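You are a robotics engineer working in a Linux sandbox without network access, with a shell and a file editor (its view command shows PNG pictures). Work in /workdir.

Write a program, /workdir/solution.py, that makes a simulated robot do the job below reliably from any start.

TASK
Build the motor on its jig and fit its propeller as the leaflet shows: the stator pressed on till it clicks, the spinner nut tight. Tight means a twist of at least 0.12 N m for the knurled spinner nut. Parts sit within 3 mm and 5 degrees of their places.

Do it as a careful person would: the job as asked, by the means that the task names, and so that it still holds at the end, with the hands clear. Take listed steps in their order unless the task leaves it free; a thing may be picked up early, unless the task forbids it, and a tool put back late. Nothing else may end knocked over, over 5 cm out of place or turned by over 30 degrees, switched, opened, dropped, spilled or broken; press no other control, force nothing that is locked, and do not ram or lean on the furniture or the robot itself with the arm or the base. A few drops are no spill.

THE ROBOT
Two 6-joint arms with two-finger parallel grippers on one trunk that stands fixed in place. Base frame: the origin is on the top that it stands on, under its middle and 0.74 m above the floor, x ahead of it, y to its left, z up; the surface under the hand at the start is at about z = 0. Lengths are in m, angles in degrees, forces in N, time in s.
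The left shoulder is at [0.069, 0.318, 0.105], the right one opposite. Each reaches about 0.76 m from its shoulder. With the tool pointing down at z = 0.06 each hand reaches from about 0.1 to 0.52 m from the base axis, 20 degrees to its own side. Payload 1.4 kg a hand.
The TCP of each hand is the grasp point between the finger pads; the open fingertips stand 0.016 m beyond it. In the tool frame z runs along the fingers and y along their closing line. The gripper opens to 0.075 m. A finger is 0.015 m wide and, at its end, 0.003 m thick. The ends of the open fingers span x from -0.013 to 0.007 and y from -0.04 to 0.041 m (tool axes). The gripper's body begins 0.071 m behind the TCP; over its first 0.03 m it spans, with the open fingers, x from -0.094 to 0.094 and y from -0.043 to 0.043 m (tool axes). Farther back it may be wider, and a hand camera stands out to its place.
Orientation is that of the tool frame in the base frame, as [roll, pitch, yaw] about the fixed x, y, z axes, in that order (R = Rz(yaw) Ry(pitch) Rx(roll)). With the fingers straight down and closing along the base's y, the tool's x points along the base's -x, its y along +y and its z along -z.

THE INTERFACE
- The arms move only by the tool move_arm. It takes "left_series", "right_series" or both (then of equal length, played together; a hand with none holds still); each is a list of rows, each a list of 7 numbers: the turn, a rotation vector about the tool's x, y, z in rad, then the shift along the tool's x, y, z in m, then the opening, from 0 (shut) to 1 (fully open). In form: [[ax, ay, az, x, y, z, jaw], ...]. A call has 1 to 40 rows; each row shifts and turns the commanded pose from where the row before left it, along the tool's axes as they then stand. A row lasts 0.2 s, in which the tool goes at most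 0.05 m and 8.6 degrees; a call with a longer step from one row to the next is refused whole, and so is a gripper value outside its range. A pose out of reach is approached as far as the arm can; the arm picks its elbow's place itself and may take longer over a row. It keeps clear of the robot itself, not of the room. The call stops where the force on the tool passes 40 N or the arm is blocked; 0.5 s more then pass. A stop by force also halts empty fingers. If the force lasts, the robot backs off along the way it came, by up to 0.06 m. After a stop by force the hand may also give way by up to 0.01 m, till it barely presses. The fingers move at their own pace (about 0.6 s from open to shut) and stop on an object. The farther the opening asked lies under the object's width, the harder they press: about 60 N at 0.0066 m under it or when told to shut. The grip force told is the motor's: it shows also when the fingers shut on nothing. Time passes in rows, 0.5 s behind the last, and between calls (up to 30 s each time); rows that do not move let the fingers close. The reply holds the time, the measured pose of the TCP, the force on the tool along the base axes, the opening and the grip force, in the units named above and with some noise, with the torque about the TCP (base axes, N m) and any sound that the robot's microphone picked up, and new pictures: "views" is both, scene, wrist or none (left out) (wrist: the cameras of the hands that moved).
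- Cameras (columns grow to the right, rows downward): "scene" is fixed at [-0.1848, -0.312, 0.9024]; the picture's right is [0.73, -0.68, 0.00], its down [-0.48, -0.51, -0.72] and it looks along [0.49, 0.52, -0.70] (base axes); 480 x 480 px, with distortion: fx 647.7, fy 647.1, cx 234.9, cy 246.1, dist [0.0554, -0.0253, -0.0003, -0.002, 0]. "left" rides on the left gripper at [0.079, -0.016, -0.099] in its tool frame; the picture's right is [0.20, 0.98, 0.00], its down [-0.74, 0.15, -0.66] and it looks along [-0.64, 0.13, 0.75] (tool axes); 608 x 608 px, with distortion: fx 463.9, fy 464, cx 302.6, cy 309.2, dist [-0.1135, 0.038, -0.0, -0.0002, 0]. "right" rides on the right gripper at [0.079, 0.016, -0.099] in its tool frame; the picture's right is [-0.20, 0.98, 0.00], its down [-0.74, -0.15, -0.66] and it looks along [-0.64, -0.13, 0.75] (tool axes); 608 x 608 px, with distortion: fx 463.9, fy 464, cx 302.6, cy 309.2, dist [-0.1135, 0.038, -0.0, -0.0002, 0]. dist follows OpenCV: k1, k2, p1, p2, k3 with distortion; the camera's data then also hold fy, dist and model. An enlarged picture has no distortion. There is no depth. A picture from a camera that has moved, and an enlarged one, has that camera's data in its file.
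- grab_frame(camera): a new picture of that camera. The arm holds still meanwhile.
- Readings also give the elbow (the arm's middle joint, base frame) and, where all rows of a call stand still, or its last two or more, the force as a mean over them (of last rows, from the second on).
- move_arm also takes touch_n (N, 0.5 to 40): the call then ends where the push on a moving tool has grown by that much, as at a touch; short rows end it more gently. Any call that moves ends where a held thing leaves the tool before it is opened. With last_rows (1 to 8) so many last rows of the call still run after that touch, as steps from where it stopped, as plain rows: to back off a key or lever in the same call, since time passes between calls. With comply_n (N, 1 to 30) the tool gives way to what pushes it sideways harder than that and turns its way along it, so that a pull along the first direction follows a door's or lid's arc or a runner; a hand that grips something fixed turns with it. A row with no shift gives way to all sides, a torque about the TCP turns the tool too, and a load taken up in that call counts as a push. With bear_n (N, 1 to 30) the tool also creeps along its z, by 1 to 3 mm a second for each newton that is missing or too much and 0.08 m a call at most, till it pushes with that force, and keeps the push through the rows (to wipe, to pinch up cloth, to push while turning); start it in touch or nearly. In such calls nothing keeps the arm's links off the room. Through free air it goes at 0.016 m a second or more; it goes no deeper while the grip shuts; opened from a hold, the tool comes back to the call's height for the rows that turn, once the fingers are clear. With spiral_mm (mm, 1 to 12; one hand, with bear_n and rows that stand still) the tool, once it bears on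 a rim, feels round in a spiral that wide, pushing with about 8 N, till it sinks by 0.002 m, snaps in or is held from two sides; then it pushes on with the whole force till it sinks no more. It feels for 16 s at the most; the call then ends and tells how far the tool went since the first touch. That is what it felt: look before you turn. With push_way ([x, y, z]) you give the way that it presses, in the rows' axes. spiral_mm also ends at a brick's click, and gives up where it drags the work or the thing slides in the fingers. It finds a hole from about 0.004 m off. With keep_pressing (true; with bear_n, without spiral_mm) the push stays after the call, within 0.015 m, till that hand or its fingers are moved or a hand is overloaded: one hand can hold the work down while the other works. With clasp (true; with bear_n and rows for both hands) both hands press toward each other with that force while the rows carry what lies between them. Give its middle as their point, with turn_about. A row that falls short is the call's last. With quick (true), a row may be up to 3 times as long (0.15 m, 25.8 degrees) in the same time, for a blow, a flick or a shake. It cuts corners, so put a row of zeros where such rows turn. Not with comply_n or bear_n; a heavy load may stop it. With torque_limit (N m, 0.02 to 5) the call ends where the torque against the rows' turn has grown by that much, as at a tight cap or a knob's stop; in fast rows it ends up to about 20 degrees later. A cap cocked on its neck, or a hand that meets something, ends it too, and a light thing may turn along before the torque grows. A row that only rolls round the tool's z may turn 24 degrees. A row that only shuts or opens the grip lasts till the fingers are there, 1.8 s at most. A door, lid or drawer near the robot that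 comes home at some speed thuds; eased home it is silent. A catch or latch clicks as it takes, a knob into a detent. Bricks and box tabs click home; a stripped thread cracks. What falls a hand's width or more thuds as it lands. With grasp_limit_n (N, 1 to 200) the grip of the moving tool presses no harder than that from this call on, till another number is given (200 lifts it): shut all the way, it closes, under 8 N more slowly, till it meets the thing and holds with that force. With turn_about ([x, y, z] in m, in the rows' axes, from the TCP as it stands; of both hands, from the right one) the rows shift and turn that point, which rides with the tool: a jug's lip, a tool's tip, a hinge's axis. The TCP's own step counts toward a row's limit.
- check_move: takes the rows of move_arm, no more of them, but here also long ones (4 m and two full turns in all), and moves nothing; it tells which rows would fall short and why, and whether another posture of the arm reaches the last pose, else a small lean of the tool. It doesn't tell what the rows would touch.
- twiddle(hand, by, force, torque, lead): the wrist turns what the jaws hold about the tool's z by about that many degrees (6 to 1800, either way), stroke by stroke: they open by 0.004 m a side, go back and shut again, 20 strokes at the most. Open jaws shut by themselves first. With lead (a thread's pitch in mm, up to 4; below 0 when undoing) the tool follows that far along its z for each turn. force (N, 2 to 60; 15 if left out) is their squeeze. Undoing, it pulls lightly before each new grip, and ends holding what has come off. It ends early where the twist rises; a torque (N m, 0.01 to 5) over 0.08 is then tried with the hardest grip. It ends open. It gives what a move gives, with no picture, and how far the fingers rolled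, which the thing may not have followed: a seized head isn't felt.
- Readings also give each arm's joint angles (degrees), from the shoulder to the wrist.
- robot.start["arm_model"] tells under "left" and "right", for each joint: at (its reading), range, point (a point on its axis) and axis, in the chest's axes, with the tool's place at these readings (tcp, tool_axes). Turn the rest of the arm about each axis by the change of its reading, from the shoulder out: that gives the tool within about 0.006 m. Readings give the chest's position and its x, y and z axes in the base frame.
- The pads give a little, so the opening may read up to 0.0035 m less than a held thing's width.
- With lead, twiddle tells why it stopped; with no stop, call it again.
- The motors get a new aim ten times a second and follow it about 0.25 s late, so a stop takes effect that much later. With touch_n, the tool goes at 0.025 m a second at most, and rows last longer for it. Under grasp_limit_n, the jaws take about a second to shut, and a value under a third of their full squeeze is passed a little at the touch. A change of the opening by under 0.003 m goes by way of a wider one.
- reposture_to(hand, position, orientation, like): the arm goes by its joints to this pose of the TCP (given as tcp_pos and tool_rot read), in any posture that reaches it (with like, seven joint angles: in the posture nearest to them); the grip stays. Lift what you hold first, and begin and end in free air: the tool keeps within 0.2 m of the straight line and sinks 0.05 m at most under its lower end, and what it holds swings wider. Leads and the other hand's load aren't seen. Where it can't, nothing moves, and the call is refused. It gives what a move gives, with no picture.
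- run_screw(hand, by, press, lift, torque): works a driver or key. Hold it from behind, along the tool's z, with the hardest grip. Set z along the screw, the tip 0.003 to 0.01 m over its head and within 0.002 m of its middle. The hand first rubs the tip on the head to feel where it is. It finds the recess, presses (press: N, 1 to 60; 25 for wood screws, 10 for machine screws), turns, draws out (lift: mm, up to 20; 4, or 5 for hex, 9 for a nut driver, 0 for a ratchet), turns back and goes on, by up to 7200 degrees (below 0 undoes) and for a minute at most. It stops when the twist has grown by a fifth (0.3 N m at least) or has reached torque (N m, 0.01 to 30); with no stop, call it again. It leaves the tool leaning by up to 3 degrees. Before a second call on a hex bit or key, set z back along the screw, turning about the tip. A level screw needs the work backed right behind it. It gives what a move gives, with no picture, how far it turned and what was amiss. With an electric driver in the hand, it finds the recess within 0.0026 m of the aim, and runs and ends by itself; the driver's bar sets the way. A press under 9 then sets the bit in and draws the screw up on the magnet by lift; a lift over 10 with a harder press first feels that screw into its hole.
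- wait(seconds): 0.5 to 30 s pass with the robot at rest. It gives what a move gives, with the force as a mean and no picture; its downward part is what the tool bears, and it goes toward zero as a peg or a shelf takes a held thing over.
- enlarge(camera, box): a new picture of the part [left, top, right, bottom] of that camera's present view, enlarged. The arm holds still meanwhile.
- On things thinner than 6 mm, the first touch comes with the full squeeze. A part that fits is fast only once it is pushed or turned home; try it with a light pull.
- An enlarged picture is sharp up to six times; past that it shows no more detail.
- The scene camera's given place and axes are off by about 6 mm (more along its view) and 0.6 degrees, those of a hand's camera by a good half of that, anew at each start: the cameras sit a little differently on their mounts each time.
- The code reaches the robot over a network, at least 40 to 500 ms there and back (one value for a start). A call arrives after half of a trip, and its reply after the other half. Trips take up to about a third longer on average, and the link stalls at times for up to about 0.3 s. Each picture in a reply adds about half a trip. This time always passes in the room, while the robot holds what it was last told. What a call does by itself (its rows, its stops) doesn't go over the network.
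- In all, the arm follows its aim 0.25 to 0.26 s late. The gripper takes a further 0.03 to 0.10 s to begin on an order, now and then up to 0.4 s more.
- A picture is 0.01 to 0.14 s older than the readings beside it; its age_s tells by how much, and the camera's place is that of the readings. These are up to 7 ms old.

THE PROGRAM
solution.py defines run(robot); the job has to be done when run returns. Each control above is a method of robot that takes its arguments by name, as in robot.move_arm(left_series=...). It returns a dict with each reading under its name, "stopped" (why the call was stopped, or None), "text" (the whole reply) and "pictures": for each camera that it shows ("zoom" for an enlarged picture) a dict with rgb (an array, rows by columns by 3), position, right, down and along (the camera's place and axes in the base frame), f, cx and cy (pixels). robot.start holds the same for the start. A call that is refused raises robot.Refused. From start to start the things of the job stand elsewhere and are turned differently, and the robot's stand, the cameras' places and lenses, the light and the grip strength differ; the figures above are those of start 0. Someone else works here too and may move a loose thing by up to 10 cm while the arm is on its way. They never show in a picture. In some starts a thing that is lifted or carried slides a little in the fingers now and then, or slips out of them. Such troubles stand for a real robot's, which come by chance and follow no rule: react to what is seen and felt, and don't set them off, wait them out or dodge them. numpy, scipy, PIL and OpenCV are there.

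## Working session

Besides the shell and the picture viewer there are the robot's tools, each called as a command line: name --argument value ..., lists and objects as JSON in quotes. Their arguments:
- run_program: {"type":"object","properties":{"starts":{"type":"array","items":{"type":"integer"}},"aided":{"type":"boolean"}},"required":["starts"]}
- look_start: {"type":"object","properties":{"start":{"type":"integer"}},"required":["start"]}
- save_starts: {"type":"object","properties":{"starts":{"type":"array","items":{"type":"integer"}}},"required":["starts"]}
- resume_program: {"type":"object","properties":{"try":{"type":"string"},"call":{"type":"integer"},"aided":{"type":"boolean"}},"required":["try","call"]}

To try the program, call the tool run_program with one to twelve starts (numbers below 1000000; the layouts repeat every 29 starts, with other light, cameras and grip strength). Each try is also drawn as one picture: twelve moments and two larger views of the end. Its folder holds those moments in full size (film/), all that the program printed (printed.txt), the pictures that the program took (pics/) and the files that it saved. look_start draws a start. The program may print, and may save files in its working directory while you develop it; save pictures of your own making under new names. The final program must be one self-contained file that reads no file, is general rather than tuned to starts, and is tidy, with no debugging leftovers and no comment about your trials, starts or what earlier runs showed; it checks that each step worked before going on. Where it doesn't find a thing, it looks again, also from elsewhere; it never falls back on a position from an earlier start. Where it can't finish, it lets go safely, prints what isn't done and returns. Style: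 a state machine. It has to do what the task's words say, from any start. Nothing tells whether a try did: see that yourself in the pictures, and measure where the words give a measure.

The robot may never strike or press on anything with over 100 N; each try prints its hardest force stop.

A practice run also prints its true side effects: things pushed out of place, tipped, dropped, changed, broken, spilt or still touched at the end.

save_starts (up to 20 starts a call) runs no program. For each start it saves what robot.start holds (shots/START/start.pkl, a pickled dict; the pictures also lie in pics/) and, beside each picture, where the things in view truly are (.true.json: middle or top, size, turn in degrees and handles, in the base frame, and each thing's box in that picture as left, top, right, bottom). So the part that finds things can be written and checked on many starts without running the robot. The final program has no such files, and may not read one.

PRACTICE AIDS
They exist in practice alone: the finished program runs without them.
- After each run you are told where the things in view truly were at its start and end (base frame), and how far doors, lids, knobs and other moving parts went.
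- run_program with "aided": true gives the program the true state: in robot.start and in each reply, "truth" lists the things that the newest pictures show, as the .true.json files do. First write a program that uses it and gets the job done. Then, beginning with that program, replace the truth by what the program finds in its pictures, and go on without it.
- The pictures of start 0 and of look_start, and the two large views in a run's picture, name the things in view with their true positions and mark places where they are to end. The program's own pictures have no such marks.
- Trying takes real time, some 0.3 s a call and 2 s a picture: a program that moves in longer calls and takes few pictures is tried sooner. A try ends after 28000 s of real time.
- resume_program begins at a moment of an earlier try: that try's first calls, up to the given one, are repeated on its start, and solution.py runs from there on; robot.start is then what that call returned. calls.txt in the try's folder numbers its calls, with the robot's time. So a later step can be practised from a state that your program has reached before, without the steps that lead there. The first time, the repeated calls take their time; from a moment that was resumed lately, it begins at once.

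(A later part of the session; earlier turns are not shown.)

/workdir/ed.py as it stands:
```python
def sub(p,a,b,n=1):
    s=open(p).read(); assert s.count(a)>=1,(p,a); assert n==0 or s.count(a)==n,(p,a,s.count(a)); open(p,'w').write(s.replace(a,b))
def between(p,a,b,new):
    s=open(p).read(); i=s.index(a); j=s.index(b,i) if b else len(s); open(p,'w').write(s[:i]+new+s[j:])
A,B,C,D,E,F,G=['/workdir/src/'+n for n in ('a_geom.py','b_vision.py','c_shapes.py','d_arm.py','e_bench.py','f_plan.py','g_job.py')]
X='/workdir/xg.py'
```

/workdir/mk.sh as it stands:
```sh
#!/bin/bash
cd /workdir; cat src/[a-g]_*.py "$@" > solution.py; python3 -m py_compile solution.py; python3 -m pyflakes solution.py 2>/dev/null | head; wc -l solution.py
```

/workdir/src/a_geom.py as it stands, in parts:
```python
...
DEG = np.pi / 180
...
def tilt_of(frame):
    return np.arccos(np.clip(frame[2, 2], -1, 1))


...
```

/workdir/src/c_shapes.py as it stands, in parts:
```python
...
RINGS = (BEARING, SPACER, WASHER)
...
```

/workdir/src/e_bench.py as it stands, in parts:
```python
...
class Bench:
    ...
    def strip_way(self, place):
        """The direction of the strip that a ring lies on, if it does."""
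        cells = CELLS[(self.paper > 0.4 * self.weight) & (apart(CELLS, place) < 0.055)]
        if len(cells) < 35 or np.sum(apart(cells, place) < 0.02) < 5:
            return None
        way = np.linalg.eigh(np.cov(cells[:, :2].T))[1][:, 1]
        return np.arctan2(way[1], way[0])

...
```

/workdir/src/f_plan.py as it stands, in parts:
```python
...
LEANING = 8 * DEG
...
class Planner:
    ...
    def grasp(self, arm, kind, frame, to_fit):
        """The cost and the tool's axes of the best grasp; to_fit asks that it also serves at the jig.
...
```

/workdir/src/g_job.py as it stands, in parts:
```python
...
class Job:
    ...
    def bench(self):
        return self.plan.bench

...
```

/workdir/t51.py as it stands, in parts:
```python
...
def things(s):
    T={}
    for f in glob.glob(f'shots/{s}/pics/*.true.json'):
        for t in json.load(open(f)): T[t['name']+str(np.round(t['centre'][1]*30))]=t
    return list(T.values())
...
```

```bash
cd /workdir && sed -i "s/for t in json.load(open(f)):/for t in json.load(open(f))['things']:/" t51.py && python3 t51.py 2>&1 | cut -c1-170; grep -l "xxx" /dev/null; grep -E "#[0-9]+ motor foot.*sup 0\.[34]" runs/03[2345]_*/out.txt | head -30 | cut -c1-150
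```

```text
5 spacer 35 90 left 0.29 lean 35 skew 0 slope 0 roll -95 | 0.15 lean 35 skew 0 slope 0 roll -95 | - 0.1s
5 spacer 35 -90 left 0.38 lean 35 skew 0 slope 0 roll 85 | 0.22 lean 32 skew 3 slope 0 roll 85 | 27.31 lean 59 skew 24 slope 0 roll 26 0.2s
5 spacer 35 0 left - | 2.36 lean -8 skew 27 slope 0 roll -5 | - 0.2s
5 spacer 35 180 left 1.58 lean 35 skew 0 slope 0 roll -5 | 1.44 lean 35 skew 0 slope 0 roll -5 | - 0.2s
10 spacer 35 90 right - | - | 0.03 lean 35 skew 0 slope 0 roll -56 0.1s
10 spacer 35 -90 right 0.09 lean 35 skew 0 slope 0 roll 38 | 0.02 lean 35 skew 0 slope 0 roll 38 | 1.30 lean -5 skew 30 slope -0 roll -56 0.1s
10 spacer 35 0 right - | - | 2.88 lean -8 skew 27 slope 0 roll 34 0.2s
10 spacer 35 180 right 1.92 lean 35 skew 0 slope 0 roll -52 | 1.84 lean 35 skew 0 slope 0 roll -52 | 1.85 lean 35 skew 0 slope 0 roll 34 0.5s
17 washer 30 90 left 0.43 lean 33 skew 3 slope 0 roll -76 | 0.05 lean 30 skew 0 slope 0 roll -76 | - 0.1s
17 washer 30 -90 left 0.38 lean -24 skew 6 slope -0 roll -76 | 0.27 lean -24 skew 6 slope -0 roll -76 | 1.72 lean 44 skew 15 slope -7 roll 44 0.2s
17 washer 30 0 left - | 2.28 lean -15 skew 15 slope 0 roll 14 | - 0.2s
17 washer 30 180 left 1.93 lean 33 skew 3 slope 0 roll 14 | 1.62 lean 30 skew 0 slope 0 roll 14 | 21.78 lean -48 skew 18 slope 0 roll 121 0.3s
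19 washer 27 90 left 0.78 lean -15 skew 12 slope 0 roll 65 | 0.72 lean 21 skew 6 slope -4 roll -108 | - 0.2s
19 washer 27 -90 left 0.18 lean -27 skew 0 slope -0 roll -115 | 0.08 lean -27 skew 0 slope -0 roll -115 | - 0.1s
19 washer 27 0 left 2.59 lean -18 skew 9 slope 0 roll -25 | 2.53 lean -18 skew 9 slope 0 roll -25 | - 0.2s
19 washer 27 180 left 2.42 lean 30 skew 3 slope 0 roll -25 | 2.34 lean 30 skew 3 slope 0 roll -25 | - 0.3s
22 earing 39 90 left 6.33 lean -30 skew 9 slope -5 roll 50 | 1.00 lean -12 skew 27 slope 0 roll 56 | - 0.2s
22 earing 39 -90 left 0.10 lean 39 skew 0 slope 0 roll 56 | 0.04 lean 39 skew 0 slope 0 roll 56 | - 0.1s
22 earing 39 0 left - | 2.03 lean -18 skew 21 slope 0 roll -34 | - 0.2s
22 earing 39 180 left 1.28 lean 39 skew 0 slope 0 roll -34 | 1.22 lean 39 skew 0 slope 0 roll -34 | - 0.2s
22 r bell 17 0 left 0.36 lean -17 skew 0 slope -1 roll 50 | 0.28 lean -17 skew 0 slope -1 roll 50 | 0.40 lean -14 skew 3 slope -0 roll -60 0.2s
22 r bell 17 90 left 0.24 lean 17 skew 0 slope 1 roll -40 | 0.16 lean 17 skew 0 slope 1 roll -40 | 0.59 lean -8 skew 9 slope -0 roll 30 0.2s
22 r bell 17 180 left 0.25 lean 17 skew 0 slope 1 roll 51 | 0.17 lean 17 skew 0 slope 1 roll 51 | 0.17 lean 17 skew 0 slope 1 roll -60 0.2s
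22 r bell 17 270 left 0.46 lean -14 skew 3 slope -1 roll -40 | 0.40 lean -14 skew 3 slope -1 roll -40 | 0.10 lean 17 skew 0 slope 0 roll 30 0.2s
23 earing 38 90 left - | 1.06 lean -11 skew 27 slope -0 roll 54 | - 0.1s
23 earing 38 -90 left 0.09 lean 38 skew 0 slope 0 roll 54 | 0.03 lean 38 skew 0 slope 0 roll 54 | - 0.1s
23 earing 38 0 left - | 2.32 lean -8 skew 30 slope 0 roll -36 | - 0.1s
23 earing 38 180 left 1.10 lean 41 skew 3 slope -5 roll -30 | 1.05 lean 41 skew 3 slope -5 roll -30 | - 0.2s
23 r bell 14 0 left 0.84 lean -3 skew 9 slope 7 roll 49 | 0.79 lean -6 skew 6 slope 7 roll 49 | 1.81 lean 22 skew 33 slope 9 roll -31 0.4s
23 r bell 14 90 left 0.29 lean 14 skew 0 slope 1 roll -71 | 0.21 lean 14 skew 0 slope 1 roll -71 | - 0.2s
23 r bell 14 180 left 0.32 lean 14 skew 0 slope -2 roll 30 | 0.22 lean 11 skew 3 slope 0 roll 20 | 1.42 lean 36 skew 24 slope -7 roll -41 0.2s
23 r bell 14 270 left 0.26 lean -14 skew 0 slope -0 roll -69 | 0.18 lean -14 skew 0 slope -0 roll -69 | 0.62 lean 29 skew 15 slope -0 roll 20 0.2s
24 spacer 34 90 left 0.26 lean 34 skew 0 slope 0 roll -95 | 0.12 lean 34 skew 0 slope 0 roll -95 | - 0.1s
24 spacer 34 -90 left 0.19 lean 34 skew 0 slope 0 roll 85 | 0.05 lean 34 skew 0 slope 0 roll 85 | 34.68 lean 61 skew 27 slope 0 roll 26 0.1s
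24 spacer 34 0 left - | 2.67 lean -16 skew 18 slope 0 roll -5 | - 0.2s
24 spacer 34 180 left 2.03 lean 34 skew 0 slope 0 roll -5 | 1.89 lean 34 skew 0 slope 0 roll -5 | - 0.3s
24 r bell 18 0 left 1.05 lean -3 skew 15 slope -3 roll 60 | 0.72 lean 9 skew 9 slope -0 roll -110 | 0.20 lean -18 skew 0 slope -1 roll -49 0.2s
24 r bell 18 90 left 0.29 lean 21 skew 3 slope -0 roll -20 | 0.07 lean 18 skew 0 slope -0 roll -20 | 0.20 lean -18 skew 0 slope -1 roll 40 0.2s
24 r bell 18 180 left 0.41 lean 21 skew 3 slope -0 roll 70 | 0.20 lean 18 skew 0 slope -0 roll 70 | 0.20 lean 18 skew 0 slope 1 roll -50 0.1s
24 r bell 18 270 left - | 0.99 lean 6 skew 24 slope 0 roll -20 | 0.17 lean 18 skew 0 slope 1 roll 41 0.2s
24 washer 30 90 left 0.43 lean 33 skew 3 slope 0 roll -76 | 0.05 lean 30 skew 0 slope 0 roll -76 | - 0.1s
24 washer 30 -90 left 0.38 lean -24 skew 6 slope -0 roll -76 | 0.27 lean -24 skew 6 slope -0 roll -76 | 1.72 lean 44 skew 15 slope -7 roll 44 0.2s
24 washer 30 0 left - | 2.28 lean -15 skew 15 slope 0 roll 14 | - 0.2s
24 washer 30 180 left 1.93 lean 33 skew 3 slope 0 roll 14 | 1.62 lean 30 skew 0 slope 0 roll 14 | 15.91 lean 53 skew 24 slope -7 roll -46 0.3s
25 earing 38 90 left 2.57 lean -29 skew 9 slope -0 roll 64 | 0.72 lean -20 skew 18 slope -0 roll 64 | - 0.1s
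25 earing 38 -90 left 0.34 lean 32 skew 6 slope 0 roll 64 | 0.24 lean 32 skew 6 slope 0 roll 64 | - 0.2s
25 earing 38 0 left - | 2.22 lean -2 skew 36 slope 0 roll -26 | - 0.2s
25 earing 38 180 left 0.92 lean 38 skew 0 slope 0 roll -26 | 0.86 lean 38 skew 0 slope 0 roll -26 | - 0.2s
25 spacer 33 90 left - | 0.72 lean -18 skew 15 slope -0 roll 58 | - 0.1s
25 spacer 33 -90 left 0.09 lean 33 skew 0 slope 0 roll 58 | 0.03 lean 33 skew 0 slope 0 roll 58 | - 0.1s
25 spacer 33 0 left - | 0.98 lean -9 skew 24 slope 0 roll -32 | - 0.1s
25 spacer 33 180 left 0.10 lean 33 skew 0 slope 0 roll -32 | 0.03 lean 33 skew 0 slope 0 roll -32 | - 0.1s
25 r bell 14 0 left 0.84 lean 10 skew 0 slope -9 roll -111 | 0.76 lean 10 skew 0 slope -9 roll -111 | 1.60 lean 18 skew 30 slope 7 roll -40 0.4s
25 r bell 14 90 left 0.26 lean 14 skew 0 slope -0 roll -61 | 0.18 lean 14 skew 0 slope -0 roll -61 | 1.36 lean 22 skew 36 slope 0 roll 20 0.2s
25 r bell 14 180 left 0.23 lean 14 skew 0 slope -1 roll 30 | 0.15 lean 14 skew 0 slope -1 roll 30 | 1.11 lean 2 skew 9 slope 9 roll -109 0.2s
25 r bell 14 270 left 0.27 lean -14 skew 0 slope 1 roll -59 | 0.19 lean -14 skew 0 slope 1 roll -59 | 0.42 lean 23 skew 9 slope -0 roll 20 0.2s
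26 earing 34 90 left 0.59 lean 28 skew 6 slope 0 roll -103 | 0.44 lean 28 skew 6 slope 0 roll -103 | - 0.2s
26 earing 34 -90 left 0.11 lean 34 skew 0 slope 0 roll 77 | 0.03 lean 34 skew 0 slope 0 roll 77 | 99.06 lean 68 skew 36 slope 8 roll 12 0.1s
26 earing 34 0 left - | 2.44 lean -13 skew 21 slope 0 roll -13 | - 0.2s
26 earing 34 180 left 1.71 lean 34 skew 0 slope 0 roll -13 | 1.64 lean 34 skew 0 slope 0 roll -13 | - 0.3s
27 spacer 34 90 left 0.20 lean 34 skew 0 slope 0 roll -89 | 0.07 lean 34 skew 0 slope 0 roll -89 | - 0.1s
27 spacer 34 -90 left 0.22 lean 34 skew 0 slope 0 roll 91 | 0.08 lean 34 skew 0 slope 0 roll 91 | 9.09 lean 50 skew 18 slope 8 roll 15 0.2s
27 spacer 34 0 left - | 2.67 lean -16 skew 18 slope 0 roll 1 | - 0.2s
27 spacer 34 180 left 2.03 lean 34 skew 0 slope 0 roll 1 | 1.90 lean 34 skew 0 slope 0 roll 1 | - 0.3s
28 earing 38 90 right - | - | 0.28 lean 32 skew 6 slope 0 roll -67 0.1s
28 earing 38 -90 right 0.61 lean 41 skew 3 slope 5 roll 27 | 0.49 lean 38 skew 0 slope 5 roll 27 | 0.90 lean -14 skew 24 slope 0 roll -67 0.2s
28 earing 38 0 right - | - | 2.20 lean -14 skew 24 slope 0 roll 23 0.2s
28 earing 38 180 right 1.45 lean 41 skew 3 slope 0 roll -57 | 1.36 lean 41 skew 3 slope 0 roll -57 | 1.20 lean 38 skew 0 slope 0 roll 23 0.3s
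28 washer 31 90 right - | - | 0.03 lean 31 skew 0 slope 0 roll -60 0.1s
28 washer 31 -90 right 0.81 lean 22 skew 9 slope 0 roll 36 | 0.44 lean 22 skew 9 slope 0 roll 36 | 0.90 lean -7 skew 24 slope -0 roll -60 0.2s
28 washer 31 0 right - | - | 0.85 lean -13 skew 18 slope 0 roll 30 0.1s
28 washer 31 180 right 0.32 lean 34 skew 3 slope 0 roll -54 | 0.04 lean 31 skew 0 slope 0 roll -54 | 0.04 lean 31 skew 0 slope 0 roll 30 0.1s
runs/032_start42/out.txt: 211.9    #45 motor foot [334.8  83.9  38. ] tilt [-0.5 -0.6] yaw 45.0 sup 0.46 moved [-0.1  0.7 -2.6]
runs/032_start42/out.txt: 211.9    #46 motor foot [334.3  86.   43.9] tilt [-0.6  0.5] yaw 45.8 sup 0.36 moved [-0.7  2.7 -1.7]
runs/032_start45/out.txt: 129.1    #32 motor foot [325.7 -54.2  46.7] tilt [-1.   0.1] yaw -5.8 sup 0.32 moved [-3.5 -1.9  1.4]
runs/032_start46/out.txt: 238.3    #44 motor foot [326.2  52.1  43. ] tilt [ 0.2 -0.3] yaw 0.1 sup 0.33 moved [-2.6  1.6 -2.2]
runs/032_start58/out.txt: 168.1    #33 motor foot [332.3 295.1  36.6] tilt [0.7 0. ] yaw -7.9 sup 0.46 moved [-1.5 -0.  -3.4]
runs/032_start58/out.txt: 168.1    #34 motor foot [331.2 294.7  44.2] tilt [-0.6 -0.1] yaw -0.6 sup 0.32 moved [-2.5 -0.4 -0.7]
runs/032_start66/out.txt: 160.5    #35 motor foot [ 334.3 -148.8   43.3] tilt [-0.9 -1.4] yaw 7.9 sup 0.34 moved [-2.5 -1.  -1.7]
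runs/033_start47/out.txt: 121.0    #32 motor foot [324.  254.1  45.2] tilt [-0.6 -0.2] yaw 1.6 sup 0.33 moved [-3.  -0.   0.1]
runs/033_start48/out.txt: 204.9    #35 motor foot [277.6 247.2  36.4] tilt [-1.9  0.1] yaw -89.5 sup 0.31 moved [-0.6  0.1 -0.6]
runs/033_start48/out.txt: 212.9    #42 motor foot [276.7 249.5  44.7] tilt [-1.  0.] yaw -0.3 sup 0.33 moved [-2.7  0.  -0.3]
runs/033_start63/out.txt: 127.7    #32 motor foot [332.5  52.2  40.7] tilt [-0.  -0.6] yaw 0.8 sup 0.45 moved [-2.8  2.8  0.3]
runs/033_start63/out.txt: 127.7    #33 motor foot [331.5  51.2  46.1] tilt [-0.1  0.5] yaw -4.1 sup 0.35 moved [-3.7  1.8  0.8]
runs/033_start71/out.txt: 259.5    #44 motor foot [334.8  86.4  44.4] tilt [-1.9  1. ] yaw 45.2 sup 0.33 moved [-2.6  1.1 -0.4]
runs/033_start74/out.txt: 126.7    #33 motor foot [324.2 -53.7  46.8] tilt [-0.3  0.2] yaw -0.9 sup 0.3 moved [-4.1 -2.1  1.7]
runs/034_start60/out.txt: 171.3    #32 motor foot [332.2 -52.5  44.5] tilt [-0.2 -0.2] yaw -5.3 sup 0.32 moved [-2.6 -1.1 -1. ]
runs/034_start61/out.txt: 136.6    #28 motor foot [281.6 244.1  35.7] tilt [-0.9  0. ] yaw -90.8 sup 0.36 moved [-1.  -0.1 -0.2]
runs/034_start61/out.txt: 138.5    #30 motor foot [282.1 244.9  34.4] tilt [ 0.4 -0.5] yaw -91.0 sup 0.34 moved [-1.   0.6 -0.7]
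runs/034_start61/out.txt: 144.3    #35 motor foot [281.2 246.6  44.4] tilt [-1.  -0.5] yaw 89.2 sup 0.31 moved [-2.5  0.1 -0.5]
runs/034_start62/out.txt: 151.9    #33 motor foot [326.7 -54.6  45.2] tilt [-0.5 -1.1] yaw -0.6 sup 0.32 moved [-3.4 -1.5  0.4]
runs/034_start64/out.txt: 172.6    #37 motor foot [280.8 -99.6  35. ] tilt [-2.4  0.5] yaw 91.1 sup 0.41 moved [-0.9 -0.  -0.2]
runs/034_start64/out.txt: 178.9    #42 motor foot [278.  -98.4  43.7] tilt [-0.9 -0.7] yaw 5.9 sup 0.33 moved [-2.4  0.5 -1.4]
runs/034_start65/out.txt: 132.6    #34 motor foot [335.  101.6  37.2] tilt [ 0.7 -0.8] yaw 6.4 sup 0.44 moved [-1.9  1.2 -2.8]
runs/034_start67/out.txt: 158.9    #28 motor foot [235.3 196.8  35.8] tilt [0.4 0.3] yaw -85.9 sup 0.46 moved [-0.3  0.2  0.2]
runs/034_start67/out.txt: 166.1    #33 motor foot [234.5 198.8  43.3] tilt [-1.5 -0. ] yaw 88.2 sup 0.38 moved [-2.   1.1 -1.9]
runs/034_start68/out.txt: 149.5    #31 motor foot [ 327.  -150.2   44.9] tilt [-0.7 -0. ] yaw 0.7 sup 0.32 moved [-2.9 -0.9 -0. ]
runs/035_start20/out.txt: 221.3    #30 motor foot [312.8 248.2  35.7] tilt [0.9 1.6] yaw -91.7 sup 0.33 moved [-1.5  1.1  0.2]
runs/035_start20/out.txt: 225.4    #32 motor foot [313.  248.5  35.3] tilt [0.7 1.6] yaw -91.7 sup 0.34 moved [-1.4  1.   0.2]
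runs/035_start20/out.txt: 235.5    #37 motor foot [311.9 250.2  44.7] tilt [-1.  -0.1] yaw -0.8 sup 0.34 moved [-3.   0.1 -0.7]
runs/035_start22/out.txt: 275.2    #42 motor foot [273.3 250.8  45.4] tilt [-1.4 -0. ] yaw 90.7 sup 0.35 moved [-3.2  0.6  0.5]
runs/035_start23/out.txt: 316.9    #45 motor foot [320.1 296.8  37.9] tilt [ 0.4 -2. ] yaw 0.4 sup 0.44 moved [-1.9  2.2  2.3]
```

```bash
cd /workdir && python3 - <<'E'
exec(open('ed.py').read())
between(F,"        if kind in RINGS and tilt_of(frame) > LEANING:\n            return np.arctan2","    def grasp(",'''        if kind in RINGS and tilt_of(frame) > 20 * DEG:
            return np.arctan2(frame[1, 2], frame[0, 2])
        return self.bench.strip_way(frame[:3, 3]) if kind in RINGS else None

''')
E
./mk.sh xg.py; rm -rf runs/02[0-9]_*/pics runs/03[0-2]_*/pics; df -h /workdir | tail -1
```

```text
2530 solution.py
/dev/vda        252G  9.4G   72G  12% /
```

run_program --starts '[50,51,52,53,54,56,57,75]'

```text
start 50: the program ran to its end; ended at 1130 s after 854 calls; force stops 0; side effects: none; picture: runs/037_start50/film.png
truly, at the start (base frame, m): motor foot middle [0.153, 0.096, 0.014], turned -56.0 degrees; ball bearing middle [0.365, 0.246, 0.008], turned -93.0 degrees; ball bearing middle [0.368, 0.159, 0.017], turned -90.0 degrees; brass spacer middle [0.368, 0.211, 0.018], turned -90.0 degrees; rotor bell middle [0.412, -0.052, 0.027], turned -51.0 degrees; black propeller middle [0.388, -0.32, 0.019], turned -90.0 degrees; red washer middle [0.368, 0.107, 0.017], turned -90.0 degrees; copper wound stator middle [0.174, -0.123, 0.007], turned 14.0 degrees; knurled spinner nut middle [0.126, -0.223, 0.013], turned 143.0 degrees; ear defenders middle [0.618, 0.43,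 0.041], turned -70.0 degrees; leaflet middle [0.621, -0.009, 0.133], turned -89.0 degrees
truly, at the end (base frame, m): motor foot middle [0.328, -0.05, 0.049], turned -90.0 degrees; rotor bell middle [0.329, -0.049, 0.064], turned 45.0 degrees; black propeller middle [0.328, -0.05, 0.077], turned 91.0 degrees; red washer middle [0.328, -0.05, 0.084], turned -44.0 degrees; copper wound stator middle [0.328, -0.05, 0.053], turned 0.0 degrees; knurled spinner nut middle [0.328, -0.049, 0.1], turned -172.0 degrees; ear defenders middle [0.618, 0.43, 0.041], turned -70.0 degrees
GRASP: the left arm has come too near to the robot itself
The motor is built and its nut is tight.

start 51: the program ran to its end; ended at 824 s after 680 calls; force stops 0; side effects: none; picture: runs/037_start51/film.png
truly, at the start (base frame, m): motor foot middle [0.199, 0.55, 0.014], turned -117.0 degrees; ball bearing middle [0.318, 0.563, 0.017], turned -90.0 degrees; ball bearing middle [0.316, 0.471, 0.013], turned -95.0 degrees; brass spacer middle [0.318, 0.511, 0.018], turned -90.0 degrees; rotor bell middle [0.259, 0.026, 0.028], turned -103.0 degrees; red washer middle [0.318, 0.407, 0.017], turned -90.0 degrees; copper wound stator middle [0.15, 0.414, 0.007], turned 84.0 degrees; sticky notes middle [0.608, -0.22, 0.005], turned -78.0 degrees; leaflet middle [0.491, 0.303, 0.133], turned -97.0 degrees; ear defenders middle [0.568, 0.73, 0.041], turned -70.0 degrees
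truly, at the end (base frame, m): motor foot middle [0.278, 0.25, 0.049], turned 90.0 degrees; rotor bell middle [0.278, 0.251, 0.064], turned 18.0 degrees; black propeller middle [0.278, 0.251, 0.077], turned 91.0 degrees; red washer middle [0.277, 0.251, 0.084], turned -95.0 degrees; copper wound stator middle [0.278, 0.25, 0.053], turned 65.0 degrees; knurled spinner nut middle [0.278, 0.251, 0.1], turned -54.0 degrees; leaflet middle [0.491, 0.303, 0.133], turned -97.0 degrees
The motor is built and its nut is tight.

start 52: the program ran to its end; ended at 980 s after 701 calls; force stops 0; side effects: none; picture: runs/037_start52/film.png
truly, at the start (base frame, m): motor foot middle [0.28, 0.515, 0.014], turned -160.0 degrees; ball bearing middle [0.368, 0.613, 0.017], turned -90.0 degrees; ball bearing middle [0.365, 0.521, 0.013], turned -96.0 degrees; brass spacer middle [0.368, 0.561, 0.018], turned -90.0 degrees; rotor bell middle [0.251, 0.225, 0.027], turned -131.0 degrees; black propeller middle [0.388, 0.03, 0.019], turned -90.0 degrees; red washer middle [0.368, 0.457, 0.017], turned -90.0 degrees; copper wound stator middle [0.447, 0.458, 0.007], turned -124.0 degrees; knurled spinner nut middle [0.184, 0.178, 0.013], turned 87.0 degrees; sticky notes middle [0.658, -0.17, 0.005], turned -78.0 degrees; ear defenders middle [0.618, 0.78, 0.041], turned -70.0 degrees
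truly, at the end (base frame, m): motor foot middle [0.328, 0.3, 0.049], turned 180.0 degrees; rotor bell middle [0.328, 0.301, 0.064], turned -44.0 degrees; black propeller middle [0.328, 0.301, 0.077], turned 91.0 degrees; red washer middle [0.328, 0.301, 0.084], turned -89.0 degrees; copper wound stator middle [0.328, 0.3, 0.053], turned -168.0 degrees; knurled spinner nut middle [0.328, 0.301, 0.1], turned -123.0 degrees
TIGHTEN: the fingers have slipped off the bell
The motor is built and its nut is tight.

start 53: the program ran to its end; ended at 1307 s after 906 calls; force stops 0; side effects: none; picture: runs/037_start53/film.png
truly, at the start (base frame, m): motor foot middle [0.239, 0.393, 0.014], turned -88.0 degrees; ball bearing middle [0.368, 0.363, 0.017], turned -90.0 degrees; ball bearing middle [0.368, 0.259, 0.017], turned -90.0 degrees; brass spacer middle [0.371, 0.327, 0.013], turned -89.0 degrees; rotor bell middle [0.22, -0.129, 0.028], turned 48.0 degrees; black propeller middle [0.388, -0.22, 0.019], turned -90.0 degrees; red washer middle [0.371, 0.221, 0.012], turned -84.0 degrees; copper wound stator middle [0.213, 0.033, 0.007], turned -56.0 degrees; knurled spinner nut middle [0.214, -0.347, 0.013], turned -172.0 degrees; ear defenders middle [0.618, 0.53, 0.041], turned -70.0 degrees; leaflet middle [0.526, 0.011, 0.133], turned -93.0 degrees; sticky notes middle [0.658, -0.42, 0.005], turned -78.0 degrees
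truly, at the end (base frame, m): motor foot middle [0.328, 0.05, 0.049], turned 180.0 degrees; rotor bell middle [0.328, 0.051, 0.064], turned -44.0 degrees; black propeller middle [0.328, 0.051, 0.077], turned 91.0 degrees; red washer middle [0.328, 0.051, 0.084], turned 103.0 degrees; copper wound stator middle [0.328, 0.05, 0.053], turned -142.0 degrees; knurled spinner nut middle [0.328, 0.051, 0.1], turned 8.0 degrees
FIT: the left arm was stopped: stopped in row 14 (left hand): the held thing left the tool; the commanded pose is now the measured one
CHECK: the motor foot is not to be seen on the motor
GRASP: the stator is not to be seen where it should be
TIGHTEN: the fingers have slipped off the bell
The motor is built and its nut is tight.

start 54: the program ran to its end; ended at 844 s after 637 calls; force stops 0; side effects: none; picture: runs/037_start54/film.png
truly, at the start (base frame, m): motor foot middle [0.495, 0.491, 0.014], turned 69.0 degrees; ball bearing middle [0.368, 0.563, 0.017], turned -90.0 degrees; ball bearing middle [0.364, 0.447, 0.013], turned -87.0 degrees; brass spacer middle [0.372, 0.495, 0.013], turned -92.0 degrees; rotor bell middle [0.242, 0.203, 0.027], turned -27.0 degrees; black propeller middle [0.388, -0.02, 0.019], turned -90.0 degrees; red washer middle [0.368, 0.407, 0.017], turned -90.0 degrees; copper wound stator middle [0.181, 0.487, 0.007], turned 78.0 degrees; knurled spinner nut middle [0.427, 0.046, 0.013], turned 4.0 degrees; sticky notes middle [0.658, -0.22, 0.005], turned -78.0 degrees; ear defenders middle [0.618, 0.73, 0.041], turned -70.0 degrees
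truly, at the end (base frame, m): motor foot middle [0.328, 0.25, 0.049], turned 0.0 degrees; rotor bell middle [0.328, 0.25, 0.064], turned 141.0 degrees; black propeller middle [0.328, 0.25, 0.077], turned 91.0 degrees; red washer middle [0.328, 0.25, 0.084], turned -89.0 degrees; copper wound stator middle [0.328, 0.25, 0.053], turned 8.0 degrees; knurled spinner nut middle [0.328, 0.25, 0.1], turned -69.0 degrees
The motor is built and its nut is tight.

start 56: the program ran to its end; ended at 811 s after 675 calls; force stops 0; side effects: none; picture: runs/037_start56/film.png
truly, at the start (base frame, m): motor foot middle [0.171, 0.229, 0.014], turned 55.0 degrees; ball bearing middle [0.369, 0.347, 0.008], turned -95.0 degrees; ball bearing middle [0.368, 0.259, 0.017], turned -90.0 degrees; brass spacer middle [0.37, 0.295, 0.014], turned -88.0 degrees; rotor bell middle [0.205, -0.008, 0.027], turned -57.0 degrees; black propeller middle [0.388, -0.22, 0.019], turned -90.0 degrees; red washer middle [0.368, 0.207, 0.017], turned -90.0 degrees; copper wound stator middle [0.358, -0.044, 0.007], turned 64.0 degrees; knurled spinner nut middle [0.443, -0.249, 0.013], turned 5.0 degrees; ear defenders middle [0.618, 0.53, 0.041], turned -70.0 degrees; sticky notes middle [0.658, -0.42, 0.005], turned -78.0 degrees; leaflet middle [0.581, 0.017, 0.133], turned -75.0 degrees
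truly, at the end (base frame, m): motor foot middle [0.328, 0.05, 0.049], turned 90.0 degrees; rotor bell middle [0.328, 0.049, 0.064], turned -35.0 degrees; black propeller middle [0.328, 0.049, 0.077], turned -31.0 degrees; red washer middle [0.329, 0.05, 0.084], turned -47.0 degrees; copper wound stator middle [0.328, 0.05, 0.053], turned 70.0 degrees; knurled spinner nut middle [0.208, 0.048, 0.011], turned 124.0 degrees; ear defenders middle [0.618, 0.53, 0.041], turned -70.0 degrees
GRASP: the propeller is not to be seen where it should be
RELAY: the right arm was stopped: stopped in row 1 (right hand): the held thing left the tool; the commanded pose is now the measured one
FIND: the spinner nut is not to be found
Not done: fit the spinner nut, tighten the nut, set the propeller square

start 57: the program ran to its end; ended at 943 s after 794 calls; force stops 0; side effects: none; picture: runs/037_start57/film.png
truly, at the start (base frame, m): motor foot middle [0.155, 0.023, 0.014], turned -38.0 degrees; ball bearing middle [0.368, 0.263, 0.017], turned -90.0 degrees; ball bearing middle [0.371, 0.171, 0.013], turned -83.0 degrees; brass spacer middle [0.368, 0.211, 0.018], turned -90.0 degrees; rotor bell middle [0.424, 0.027, 0.027], turned 119.0 degrees; black propeller middle [0.388, -0.32, 0.019], turned -90.0 degrees; red washer middle [0.366, 0.12, 0.012], turned -102.0 degrees; copper wound stator middle [0.262, 0.132, 0.007], turned 32.0 degrees; knurled spinner nut middle [0.328, -0.187, 0.013], turned 168.0 degrees; ear defenders middle [0.618, 0.43, 0.041], turned -70.0 degrees; leaflet middle [0.63, -0.048, 0.133], turned -97.0 degrees
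truly, at the end (base frame, m): motor foot middle [0.328, -0.05, 0.049], turned -90.0 degrees; rotor bell middle [0.327, -0.049, 0.064], turned 168.0 degrees; black propeller middle [0.327, -0.049, 0.077], turned -89.0 degrees; red washer middle [0.328, -0.049, 0.084], turned -71.0 degrees; copper wound stator middle [0.328, -0.05, 0.053], turned 10.0 degrees; knurled spinner nut middle [0.327, -0.049, 0.1], turned -95.0 degrees; ear defenders middle [0.618, 0.43, 0.041], turned -70.0 degrees
The motor is built and its nut is tight.

start 75: the program ran to its end; ended at 1393 s after 768 calls; force stops 0; side effects: none; picture: runs/037_start75/film.png
truly, at the start (base frame, m): motor foot middle [0.201, 0.159, 0.014], turned 77.0 degrees; ball bearing middle [0.368, 0.363, 0.017], turned -90.0 degrees; ball bearing middle [0.368, 0.259, 0.017], turned -90.0 degrees; brass spacer middle [0.368, 0.311, 0.018], turned -90.0 degrees; rotor bell middle [0.138, -0.012, 0.027], turned -131.0 degrees; black propeller middle [0.388, -0.22, 0.019], turned -90.0 degrees; red washer middle [0.371, 0.221, 0.012], turned -84.0 degrees; copper wound stator middle [0.278, -0.046, 0.007], turned 24.0 degrees; knurled spinner nut middle [0.232, -0.291, 0.013], turned -18.0 degrees; ear defenders middle [0.618, 0.53, 0.041], turned -70.0 degrees; sticky notes middle [0.658, -0.42, 0.005], turned -78.0 degrees; leaflet middle [0.578, 0.017, 0.133], turned -98.0 degrees
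truly, at the end (base frame, m): motor foot middle [0.328, 0.05, 0.049], turned 90.0 degrees; rotor bell middle [0.328, 0.051, 0.064], turned -155.0 degrees; black propeller middle [0.328, 0.051, 0.077], turned -89.0 degrees; red washer middle [0.329, 0.05, 0.084], turned 74.0 degrees; copper wound stator middle [0.328, 0.05, 0.053], turned 39.0 degrees; knurled spinner nut middle [0.328, 0.051, 0.1], turned 169.0 degrees; ear defenders middle [0.618, 0.53, 0.041], turned -70.0 degrees
The motor is built and its nut is tight.
```

```bash
cd /workdir; tail -qn1 runs/037_*/out.txt; grep -v -E "about|REL " runs/037_start56/out.txt | awk '/FIND spinner/{f=1} f' | head -50 | cut -c1-200
```

```text
1130.2 END cpu 108 rss 592
 823.9 END cpu 94 rss 582
 980.0 END cpu 87 rss 596
1307.0 END cpu 126 rss 582
 844.3 END cpu 84 rss 596
 810.5 END cpu 117 rss 593
 943.2 END cpu 104 rss 596
1392.6 END cpu 116 rss 596
 606.0 == FIND spinner nut
 606.0 == INSPECT spinner nut
 606.0    grasp by right direct False roll 0 lean 0 skew 0 slope 0 strip 
 606.0    route left 0 stops to [305.6 390.2 288.5] crowd 0.0 slack 2.9
 611.7    route right 0 stops to [ 412.5 -257.4  119. ] crowd 0.0 slack 4.8
 614.8    #223 spinner nut [ 441.1 -251.    -0.9] tilt [-0.2  0.8] yaw 0.0 sup 0.75 moved [ 0.4 -0.1 -0.5]
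 614.8    grasp by right direct False roll 0 lean 0 skew 1 slope 0 strip 
 614.8 == GRASP spinner nut
 614.8    route right 0 stops to [ 441.1 -250.9   57.1] crowd 0.0 slack 12.4
 617.8    #224 spinner nut [ 440.1 -249.4    0.2] tilt [0.3 1. ] yaw 0.0 sup 0.81 moved [-0.9  1.6  1.1]
 619.8    #225 spinner nut [ 440.8 -249.8    0.3] tilt [0.2 0.9] yaw 0.0 sup 0.88 moved [ 0.6 -0.4  0.1]
 623.0    #226 spinner nut [ 441.2 -250.2   -0.1] tilt [0.1 1. ] yaw 0.0 sup 0.88 moved [ 0.4 -0.4 -0.3]
 625.3    closed [-1.4 -0.7 21.1] w 20.6 51.2
 626.7    #227 spinner nut [ 438.8 -249.6   11.2] tilt [1.1 0.8] yaw 0.1 sup 0.87 moved [ 0.4 -0.2 -0.1]
 626.7 == RELAY spinner nut
 626.7    route right 2 stops to [199.3  38.4  96.2] crowd 0.0 slack 6.9
 634.5    #228 spinner nut [198.9  40.2  75.2] tilt [-0.1 -0. ] yaw 60.6 sup 0.87 moved [ 0.2  0.3 -0.5]
 638.5    reply right stopped in row 1 (right hand): the held thing left the tool; the commanded pose is now the measured one F [-2.  -2.1 -1.1] T [0.01, -0.03, -0.01] roll 2.2
 638.5 !! TROUBLE RELAY the right arm was stopped: stopped in row 1 (right hand): the held thing left the tool; the commanded pose is now the measured one 
 638.5 == RECOVER spinner nut
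 641.9 == FIND spinner nut
 641.9    route right 0 stops to [125.9 -68.7 232.7] crowd 0.0 slack 3.2
 645.2 == FIND spinner nut
 645.2    route right 0 stops to [ 115.4 -110.4  168.3] crowd 0.0 slack 3.2
 648.3 == FIND spinner nut
 648.3    route right 0 stops to [183.5 -93.6 232.7] crowd 0.0 slack 3.0
 651.2 == FIND spinner nut
 651.2 == INSPECT spinner nut
 651.2    grasp by left direct True roll 0 lean 0 skew 1 slope 0 strip 
 651.2    route right 0 stops to [ 305.  -392.8  290.9] crowd 0.0 slack 2.9
 655.8    route left 0 stops to [194.4  40.6 124. ] crowd 0.0 slack 3.4
 660.0    #233 spinner nut [193.4  38.4  11.2] tilt [ 0.2 -0.6] yaw -0.0 sup 0.43 moved [-5.7  0.2  9.5]
 660.0    #234 spinner nut [196.1  40.6   0.9] tilt [0.9 0.8] yaw -0.0 sup 0.29 moved [-3.   2.4 -0.8]
 660.0 == FIND spinner nut
 660.0    route left 0 stops to [172.6  22.6 249.5] crowd 0.0 slack 3.2
 664.4 == FIND spinner nut
 664.4    route left 0 stops to [101.1 -13.  318.8] crowd 0.0 slack 2.9
 667.6 == FIND spinner nut
 667.6 == INSPECT spinner nut
 667.6    grasp by right direct False roll -20 lean 0 skew 0 slope 0 strip 
 667.6    route left 0 stops to [305.6 390.2 288.5] crowd 0.0 slack 2.7
 673.1    route right 0 stops to [ 373.4 -100.3  122.9] crowd 0.0 slack 3.8
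 677.0    #238 spinner nut [ 404.  -110.6  -13.3] tilt [ 0.4 -0.2] yaw 0.0 sup 0.0 moved [ 14.3  -0.8 -12.7]
 677.0    #239 spinner nut [ 401.1 -131.8   -2.5] tilt [ 0.4 -0.2] yaw 0.0 sup 0.0 moved [ 11.3 -22.1  -1.8]
 677.0 == FIND spinner nut
 677.0 == INSPECT spinner nut
 677.0    grasp by right direct False roll 0 lean 0 skew 0 slope 0 strip 
 677.0    route right 0 stops to [ 368.5 -344.4  123.1] crowd 0.0 slack 4.4
 681.4    #241 spinner nut [ 401.7 -351.8  -13.2] tilt [-0.1 -0.1] yaw -0.0 sup 0.0 moved [ 14.5  -4.7 -12.7]
 681.4    #242 spinner nut [ 401.3 -362.7   -0.5] tilt [-0.1 -0.1] yaw -0.0 sup 0.0 moved [ 14.1 -15.6   0. ]
```

View /workdir/runs/037_start56/film.png

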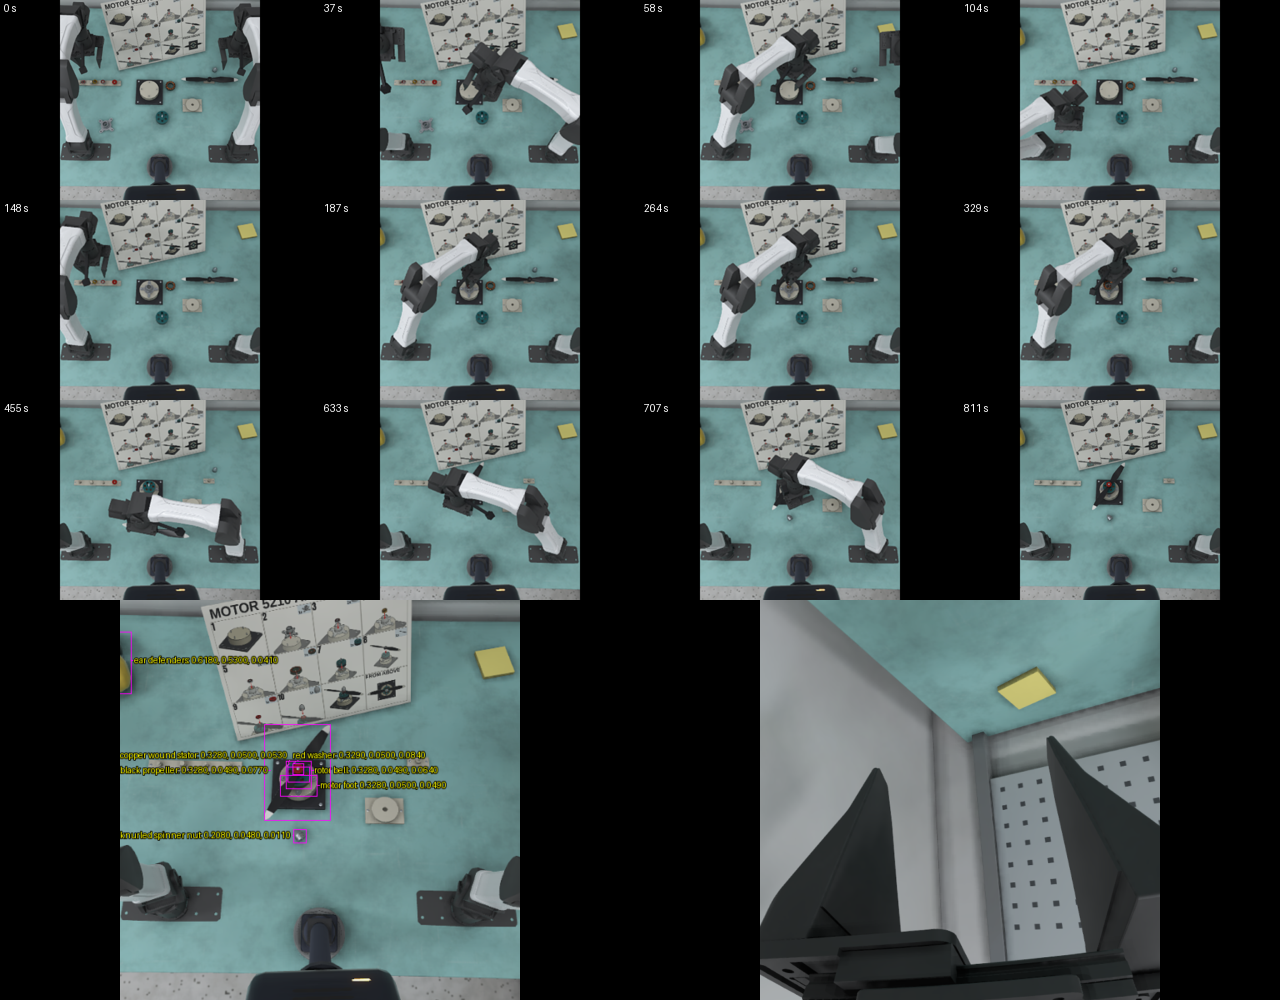

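```bash
cd /workdir && for s in 52 53; do echo "--- $s"; grep -E "==|wedge|nut turned|closed|TROUBLE|reply" runs/037_start$s/out.txt | awk '/BRACE/{f=1} f' | head -42 | cut -c1-210; done
```

```text
--- 52
 746.7 == BRACE spinner nut
 766.9    closed [ 0.2 -0.7 20.4] w 20.7 53.0
 770.1    reply left  F [-0.5  0.1  2.9] T [-0.01, -0.01, 0.05] roll -0.2
 772.3    nut turned 9.5 False total 1579
 794.5    wedge tips [  3.6 -24.4  53.1] r 24.7 dip 28.1 roll -0.3 low 16.1 w 68.2 F [-2.7, -4.0, -0.1] T [0.04, -0.02, 0.01] stroke [-33. 121.  96.]
 795.5    wedge tips [  3.5 -23.3  54.2] r 23.6 dip 28.4 roll -0.2 low 18.1 w 68.2 F [-3.1, -4.3, -2.1] T [0.03, -0.06, 0.05] stroke [-33. 121.  96.]
 798.1    wedge tips [-0.  -3.8 57. ] r 3.8 dip 28.5 roll -0.3 low 21.2 w 68.2 F [-2.2, -5.7, -0.1] T [0.06, -0.03, 0.06] stroke [-33. 121.  96.]
 801.3    wedge tips [ 0.  -4.3 57.1] r 4.3 dip 29.3 roll 0.3 low 23.2 w 49.8 F [-2.1, -2.8, 0.6] T [0.04, -0.01, -0.01] stroke [-33. 121.  96.]
 801.3    wedge tips [ 0.  -4.3 57.1] r 4.3 dip 29.3 roll 0.3 low 23.2 w 49.8 F [-2.1, -2.8, 0.6] T [0.04, -0.01, -0.01] stroke [-33. 121.  96.]
 801.3    wedge tips [ 0.  -4.3 57.1] r 4.3 dip 29.3 roll 0.3 low 23.2 w 49.8 F [-2.1, -2.8, 0.6] T [0.04, -0.01, -0.01] stroke [-33. 121.  96.]
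 801.3 == TIGHTEN spinner nut
 818.0    closed [-4.2 -0.1 22.6] w 19.9 53.3
 823.7    reply left  F [-2.3  0.   2.1] T [-0.05, -0.02, 0.25] roll 66.9
 826.1    nut turned 23.0 False total 1579
 826.1    wedge tips [ 0.4 -4.4 57.2] r 4.4 dip 29.4 roll 0.8 low 23.4 w 49.6 F [-0.9, -3.3, 1.1] T [0.07, 0.0, -0.03] stroke [-33. 121.  96.]
 826.1    wedge tips [ 0.4 -4.4 57.2] r 4.4 dip 29.4 roll 0.8 low 23.4 w 49.6 F [-0.9, -3.3, 1.1] T [0.07, 0.0, -0.03] stroke [-33. 121.  96.]
 826.1 == TIGHTEN spinner nut
 833.5    closed [-2.1 -0.1 24.2] w 20.7 53.0
 836.5    reply left stopped in row 3 (left hand): the torque grew by the amount asked; the commanded pose is now the measured one F [0.7 1.5 1.7] T [0.01, 0.08, -0.07] roll 87.6
 839.1    nut turned 3.0 True total 1579
 839.1 !! TROUBLE TIGHTEN the fingers have slipped off the bell 
 839.1 == RECOVER spinner nut
 851.5 == BRACE spinner nut
 882.3    wedge tips [  9.1 -22.4  52.4] r 24.2 dip 27.9 roll -0.1 low 15.1 w 68.0 F [3.2, 3.3, 0.2] T [-0.02, -0.02, 0.05] stroke [-33. 131. 106.]
 883.2    wedge tips [  8.5 -22.9  51.6] r 24.4 dip 28.1 roll 0.1 low 14.7 w 68.0 F [-4.5, -5.7, -0.4] T [0.04, -0.02, 0.01] stroke [-33. 131. 106.]
 886.2    wedge tips [ 2.3 -2.9 60. ] r 3.7 dip 28.1 roll -0.3 low 23.0 w 68.0 F [-3.1, -3.6, 0.0] T [0.05, -0.02, 0.04] stroke [-33. 131. 106.]
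 889.4    wedge tips [ 1.3 -2.7 60.6] r 3.0 dip 28.3 roll 0.1 low 24.3 w 51.2 F [-0.7, -2.3, 0.5] T [0.03, -0.03, 0.01] stroke [-33. 131. 106.]
 889.4    wedge tips [ 1.3 -2.7 60.6] r 3.0 dip 28.3 roll 0.1 low 24.3 w 51.2 F [-0.7, -2.3, 0.5] T [0.03, -0.03, 0.01] stroke [-33. 131. 106.]
 889.4    wedge tips [ 1.3 -2.7 60.6] r 3.0 dip 28.3 roll 0.1 low 24.3 w 51.2 F [-0.7, -2.3, 0.5] T [0.03, -0.03, 0.01] stroke [-33. 131. 106.]
 889.4 == TIGHTEN spinner nut
 907.7    closed [-4.3 -0.3 20.9] w 20.7 52.4
 910.4    reply left stopped in row 3 (left hand): the torque grew by the amount asked; the commanded pose is now the measured one F [0.5 2.  1.3] T [0.0, 0.09, -0.09] roll 104.2
 912.9    nut turned 0.4 True total 1579
 912.9    wedge tips [ 1.6 -3.2 61.9] r 3.6 dip 28.3 roll 0.9 low 25.1 w 51.2 F [-0.1, 0.8, 0.0] T [0.06, 0.05, 0.02] stroke [-33. 131. 106.]
 912.9    wedge tips [ 1.6 -3.2 61.9] r 3.6 dip 28.3 roll 0.9 low 25.1 w 51.2 F [-0.1, 0.8, 0.0] T [0.06, 0.05, 0.02] stroke [-33. 131. 106.]
 912.9 == TIGHTEN spinner nut
 920.0    closed [-3.3  0.8 22.3] w 20.8 52.3
 922.6    reply left stopped in row 3 (left hand): the torque grew by the amount asked; the commanded pose is now the measured one F [0.6 1.3 0.4] T [-0.06, 0.06, -0.01] roll 103.8
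 925.1    nut turned 0.5 True total 1579
 925.1    wedge tips [ 2.2 -3.5 60.9] r 4.2 dip 28.4 roll 1.2 low 24.2 w 51.2 F [0.3, 0.1, -0.1] T [0.04, 0.04, 0.03] stroke [-33. 131. 106.]
 925.1 == ALIGN spinner nut
 955.4    closed [ 0.6 -1.7 23.4] w 19.9 53.0
--- 53
1056.1 == BRACE spinner nut
1076.8    closed [ 1.2  0.  22.8] w 20.3 52.8
1085.3    reply left  F [-0.9  0.5  1.9] T [-0.07, 0.07, -0.01] roll -72.5
1087.2    nut turned 159.8 False total 1579
1110.6    wedge tips [ -5.8 -30.   53.1] r 30.5 dip 31.2 roll 1.7 low 22.6 w 68.1 F [-2.3, -2.1, 0.3] T [-0.02, 0.01, 0.05] stroke [-33.  82.  57.]
1111.7    wedge tips [ -0.7 -24.9  59.2] r 24.9 dip 30.9 roll 1.2 low 28.1 w 68.1 F [-2.7, -1.1, 0.0] T [0.02, -0.04, -0.01] stroke [-33.  82.  57.]
1114.5    wedge tips [-3.  -5.4 59.8] r 6.2 dip 28.7 roll 0.8 low 23.2 w 68.1 F [0.3, -1.3, 2.1] T [-0.03, 0.04, 0.02] stroke [-33.  82.  57.]
1116.2    wedge tips [-9.5 -5.3 53.6] r 10.9 dip 30.3 roll 2.0 low 20.3 w 68.1 F [-2.7, -2.2, 0.0] T [0.03, 0.05, 0.05] stroke [-33.  82.  57.]
1117.9    wedge tips [-6.8 -4.9 55. ] r 8.4 dip 30.0 roll 1.7 low 21.2 w 68.1 F [-0.5, -1.3, 1.1] T [-0.01, -0.04, 0.03] stroke [-33.  82.  57.]
1121.0    wedge tips [-6.4 -5.3 54.9] r 8.3 dip 30.2 roll 1.7 low 21.5 w 50.7 F [-2.1, -2.7, 0.6] T [0.1, -0.02, 0.04] stroke [-33.  82.  57.]
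1121.0    wedge tips [-6.4 -5.3 54.9] r 8.3 dip 30.2 roll 1.7 low 21.5 w 50.7 F [-2.1, -2.7, 0.6] T [0.1, -0.02, 0.04] stroke [-33.  82.  57.]
1121.0    wedge tips [-6.4 -5.3 54.9] r 8.3 dip 30.2 roll 1.7 low 21.5 w 50.7 F [-2.1, -2.7, 0.6] T [0.1, -0.02, 0.04] stroke [-33.  82.  57.]
1121.0 == TIGHTEN spinner nut
1135.0    closed [-4.9 -0.2 22.7] w 20.2 52.6
1141.4    reply left  F [-2.9  2.2  2.1] T [0.02, 0.02, 0.17] roll 79.8
1143.7    nut turned 22.7 False total 1579
1143.7    wedge tips [-6.3 -5.9 54.5] r 8.6 dip 30.4 roll 2.2 low 21.4 w 49.7 F [-1.5, -4.0, 1.4] T [0.05, -0.05, -0.04] stroke [-33.  82.  57.]
1143.7    wedge tips [-6.3 -5.9 54.5] r 8.6 dip 30.4 roll 2.2 low 21.4 w 49.7 F [-1.5, -4.0, 1.4] T [0.05, -0.05, -0.04] stroke [-33.  82.  57.]
1143.7 == TIGHTEN spinner nut
1147.2    closed [-3.8  0.2 21.3] w 20.7 53.7
1151.0    reply left stopped in row 4 (left hand): the torque grew by the amount asked; the commanded pose is now the measured one F [ 1.3 -0.3  1.4] T [0.04, 0.01, 0.0] roll 98.6
1153.5    nut turned 6.7 True total 1579
1153.5    wedge tips [-5.6 -6.9 54.7] r 8.9 dip 30.4 roll 2.6 low 21.3 w 49.5 F [1.0, -0.3, -1.2] T [0.0, 0.0, 0.01] stroke [-33.  82.  57.]
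1153.5    wedge tips [-5.6 -6.9 54.7] r 8.9 dip 30.4 roll 2.6 low 21.3 w 49.5 F [1.0, -0.3, -1.2] T [0.0, 0.0, 0.01] stroke [-33.  82.  57.]
1153.5 == TIGHTEN spinner nut
1160.7    closed [-4.4 -0.2 21.3] w 20.1 52.8
1163.2    reply left stopped in row 3 (left hand): the torque grew by the amount asked; the commanded pose is now the measured one F [ 2.3 -0.1  0.4] T [0.02, -0.01, -0.02] roll 107.2
1166.1    nut turned 0.9 True total 1579
1166.1 !! TROUBLE TIGHTEN the fingers have slipped off the bell 
1166.1 == RECOVER spinner nut
1178.7 == BRACE spinner nut
1207.2    wedge tips [  2.  -26.   56.4] r 26.1 dip 27.9 roll 1.5 low 17.2 w 67.6 F [0.0, -1.5, 0.5] T [0.05, 0.06, 0.05] stroke [-28.  82.  57.]
1208.2    wedge tips [  2.8 -26.3  53.1] r 26.5 dip 28.9 roll 1.8 low 16.4 w 67.6 F [-0.1, -1.3, 0.1] T [0.04, 0.0, 0.05] stroke [-28.  82.  57.]
1211.0    wedge tips [-4.5 -7.5 53. ] r 8.8 dip 29.2 roll 1.7 low 16.9 w 67.6 F [-1.5, -1.1, -0.1] T [-0.03, 0.01, 0.02] stroke [-28.  82.  57.]
1212.6    wedge tips [-2.5 -5.3 54.8] r 5.9 dip 29.1 roll 1.3 low 18.6 w 67.6 F [-2.9, -2.2, 0.0] T [0.05, 0.0, -0.01] stroke [-28.  82.  57.]
1215.7    wedge tips [-2.4 -5.3 55.1] r 5.8 dip 29.6 roll 1.6 low 19.9 w 51.2 F [-3.4, -1.4, -0.8] T [0.06, 0.0, -0.01] stroke [-28.  82.  57.]
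1215.7    wedge tips [-2.4 -5.3 55.1] r 5.8 dip 29.6 roll 1.6 low 19.9 w 51.2 F [-3.4, -1.4, -0.8] T [0.06, 0.0, -0.01] stroke [-28.  82.  57.]
1215.7    wedge tips [-2.4 -5.3 55.1] r 5.8 dip 29.6 roll 1.6 low 19.9 w 51.2 F [-3.4, -1.4, -0.8] T [0.06, 0.0, -0.01] stroke [-28.  82.  57.]
1215.7 == TIGHTEN spinner nut
1230.4    closed [-4.3  0.3 23.2] w 20.1 53.2
1232.7    reply left stopped in row 3 (left hand): the torque grew by the amount asked; the commanded pose is now the measured one F [3.4 0.7 1.5] T [0.0, 0.04, -0.05] roll 108.7
1235.7    nut turned 0.3 True total 1579
```

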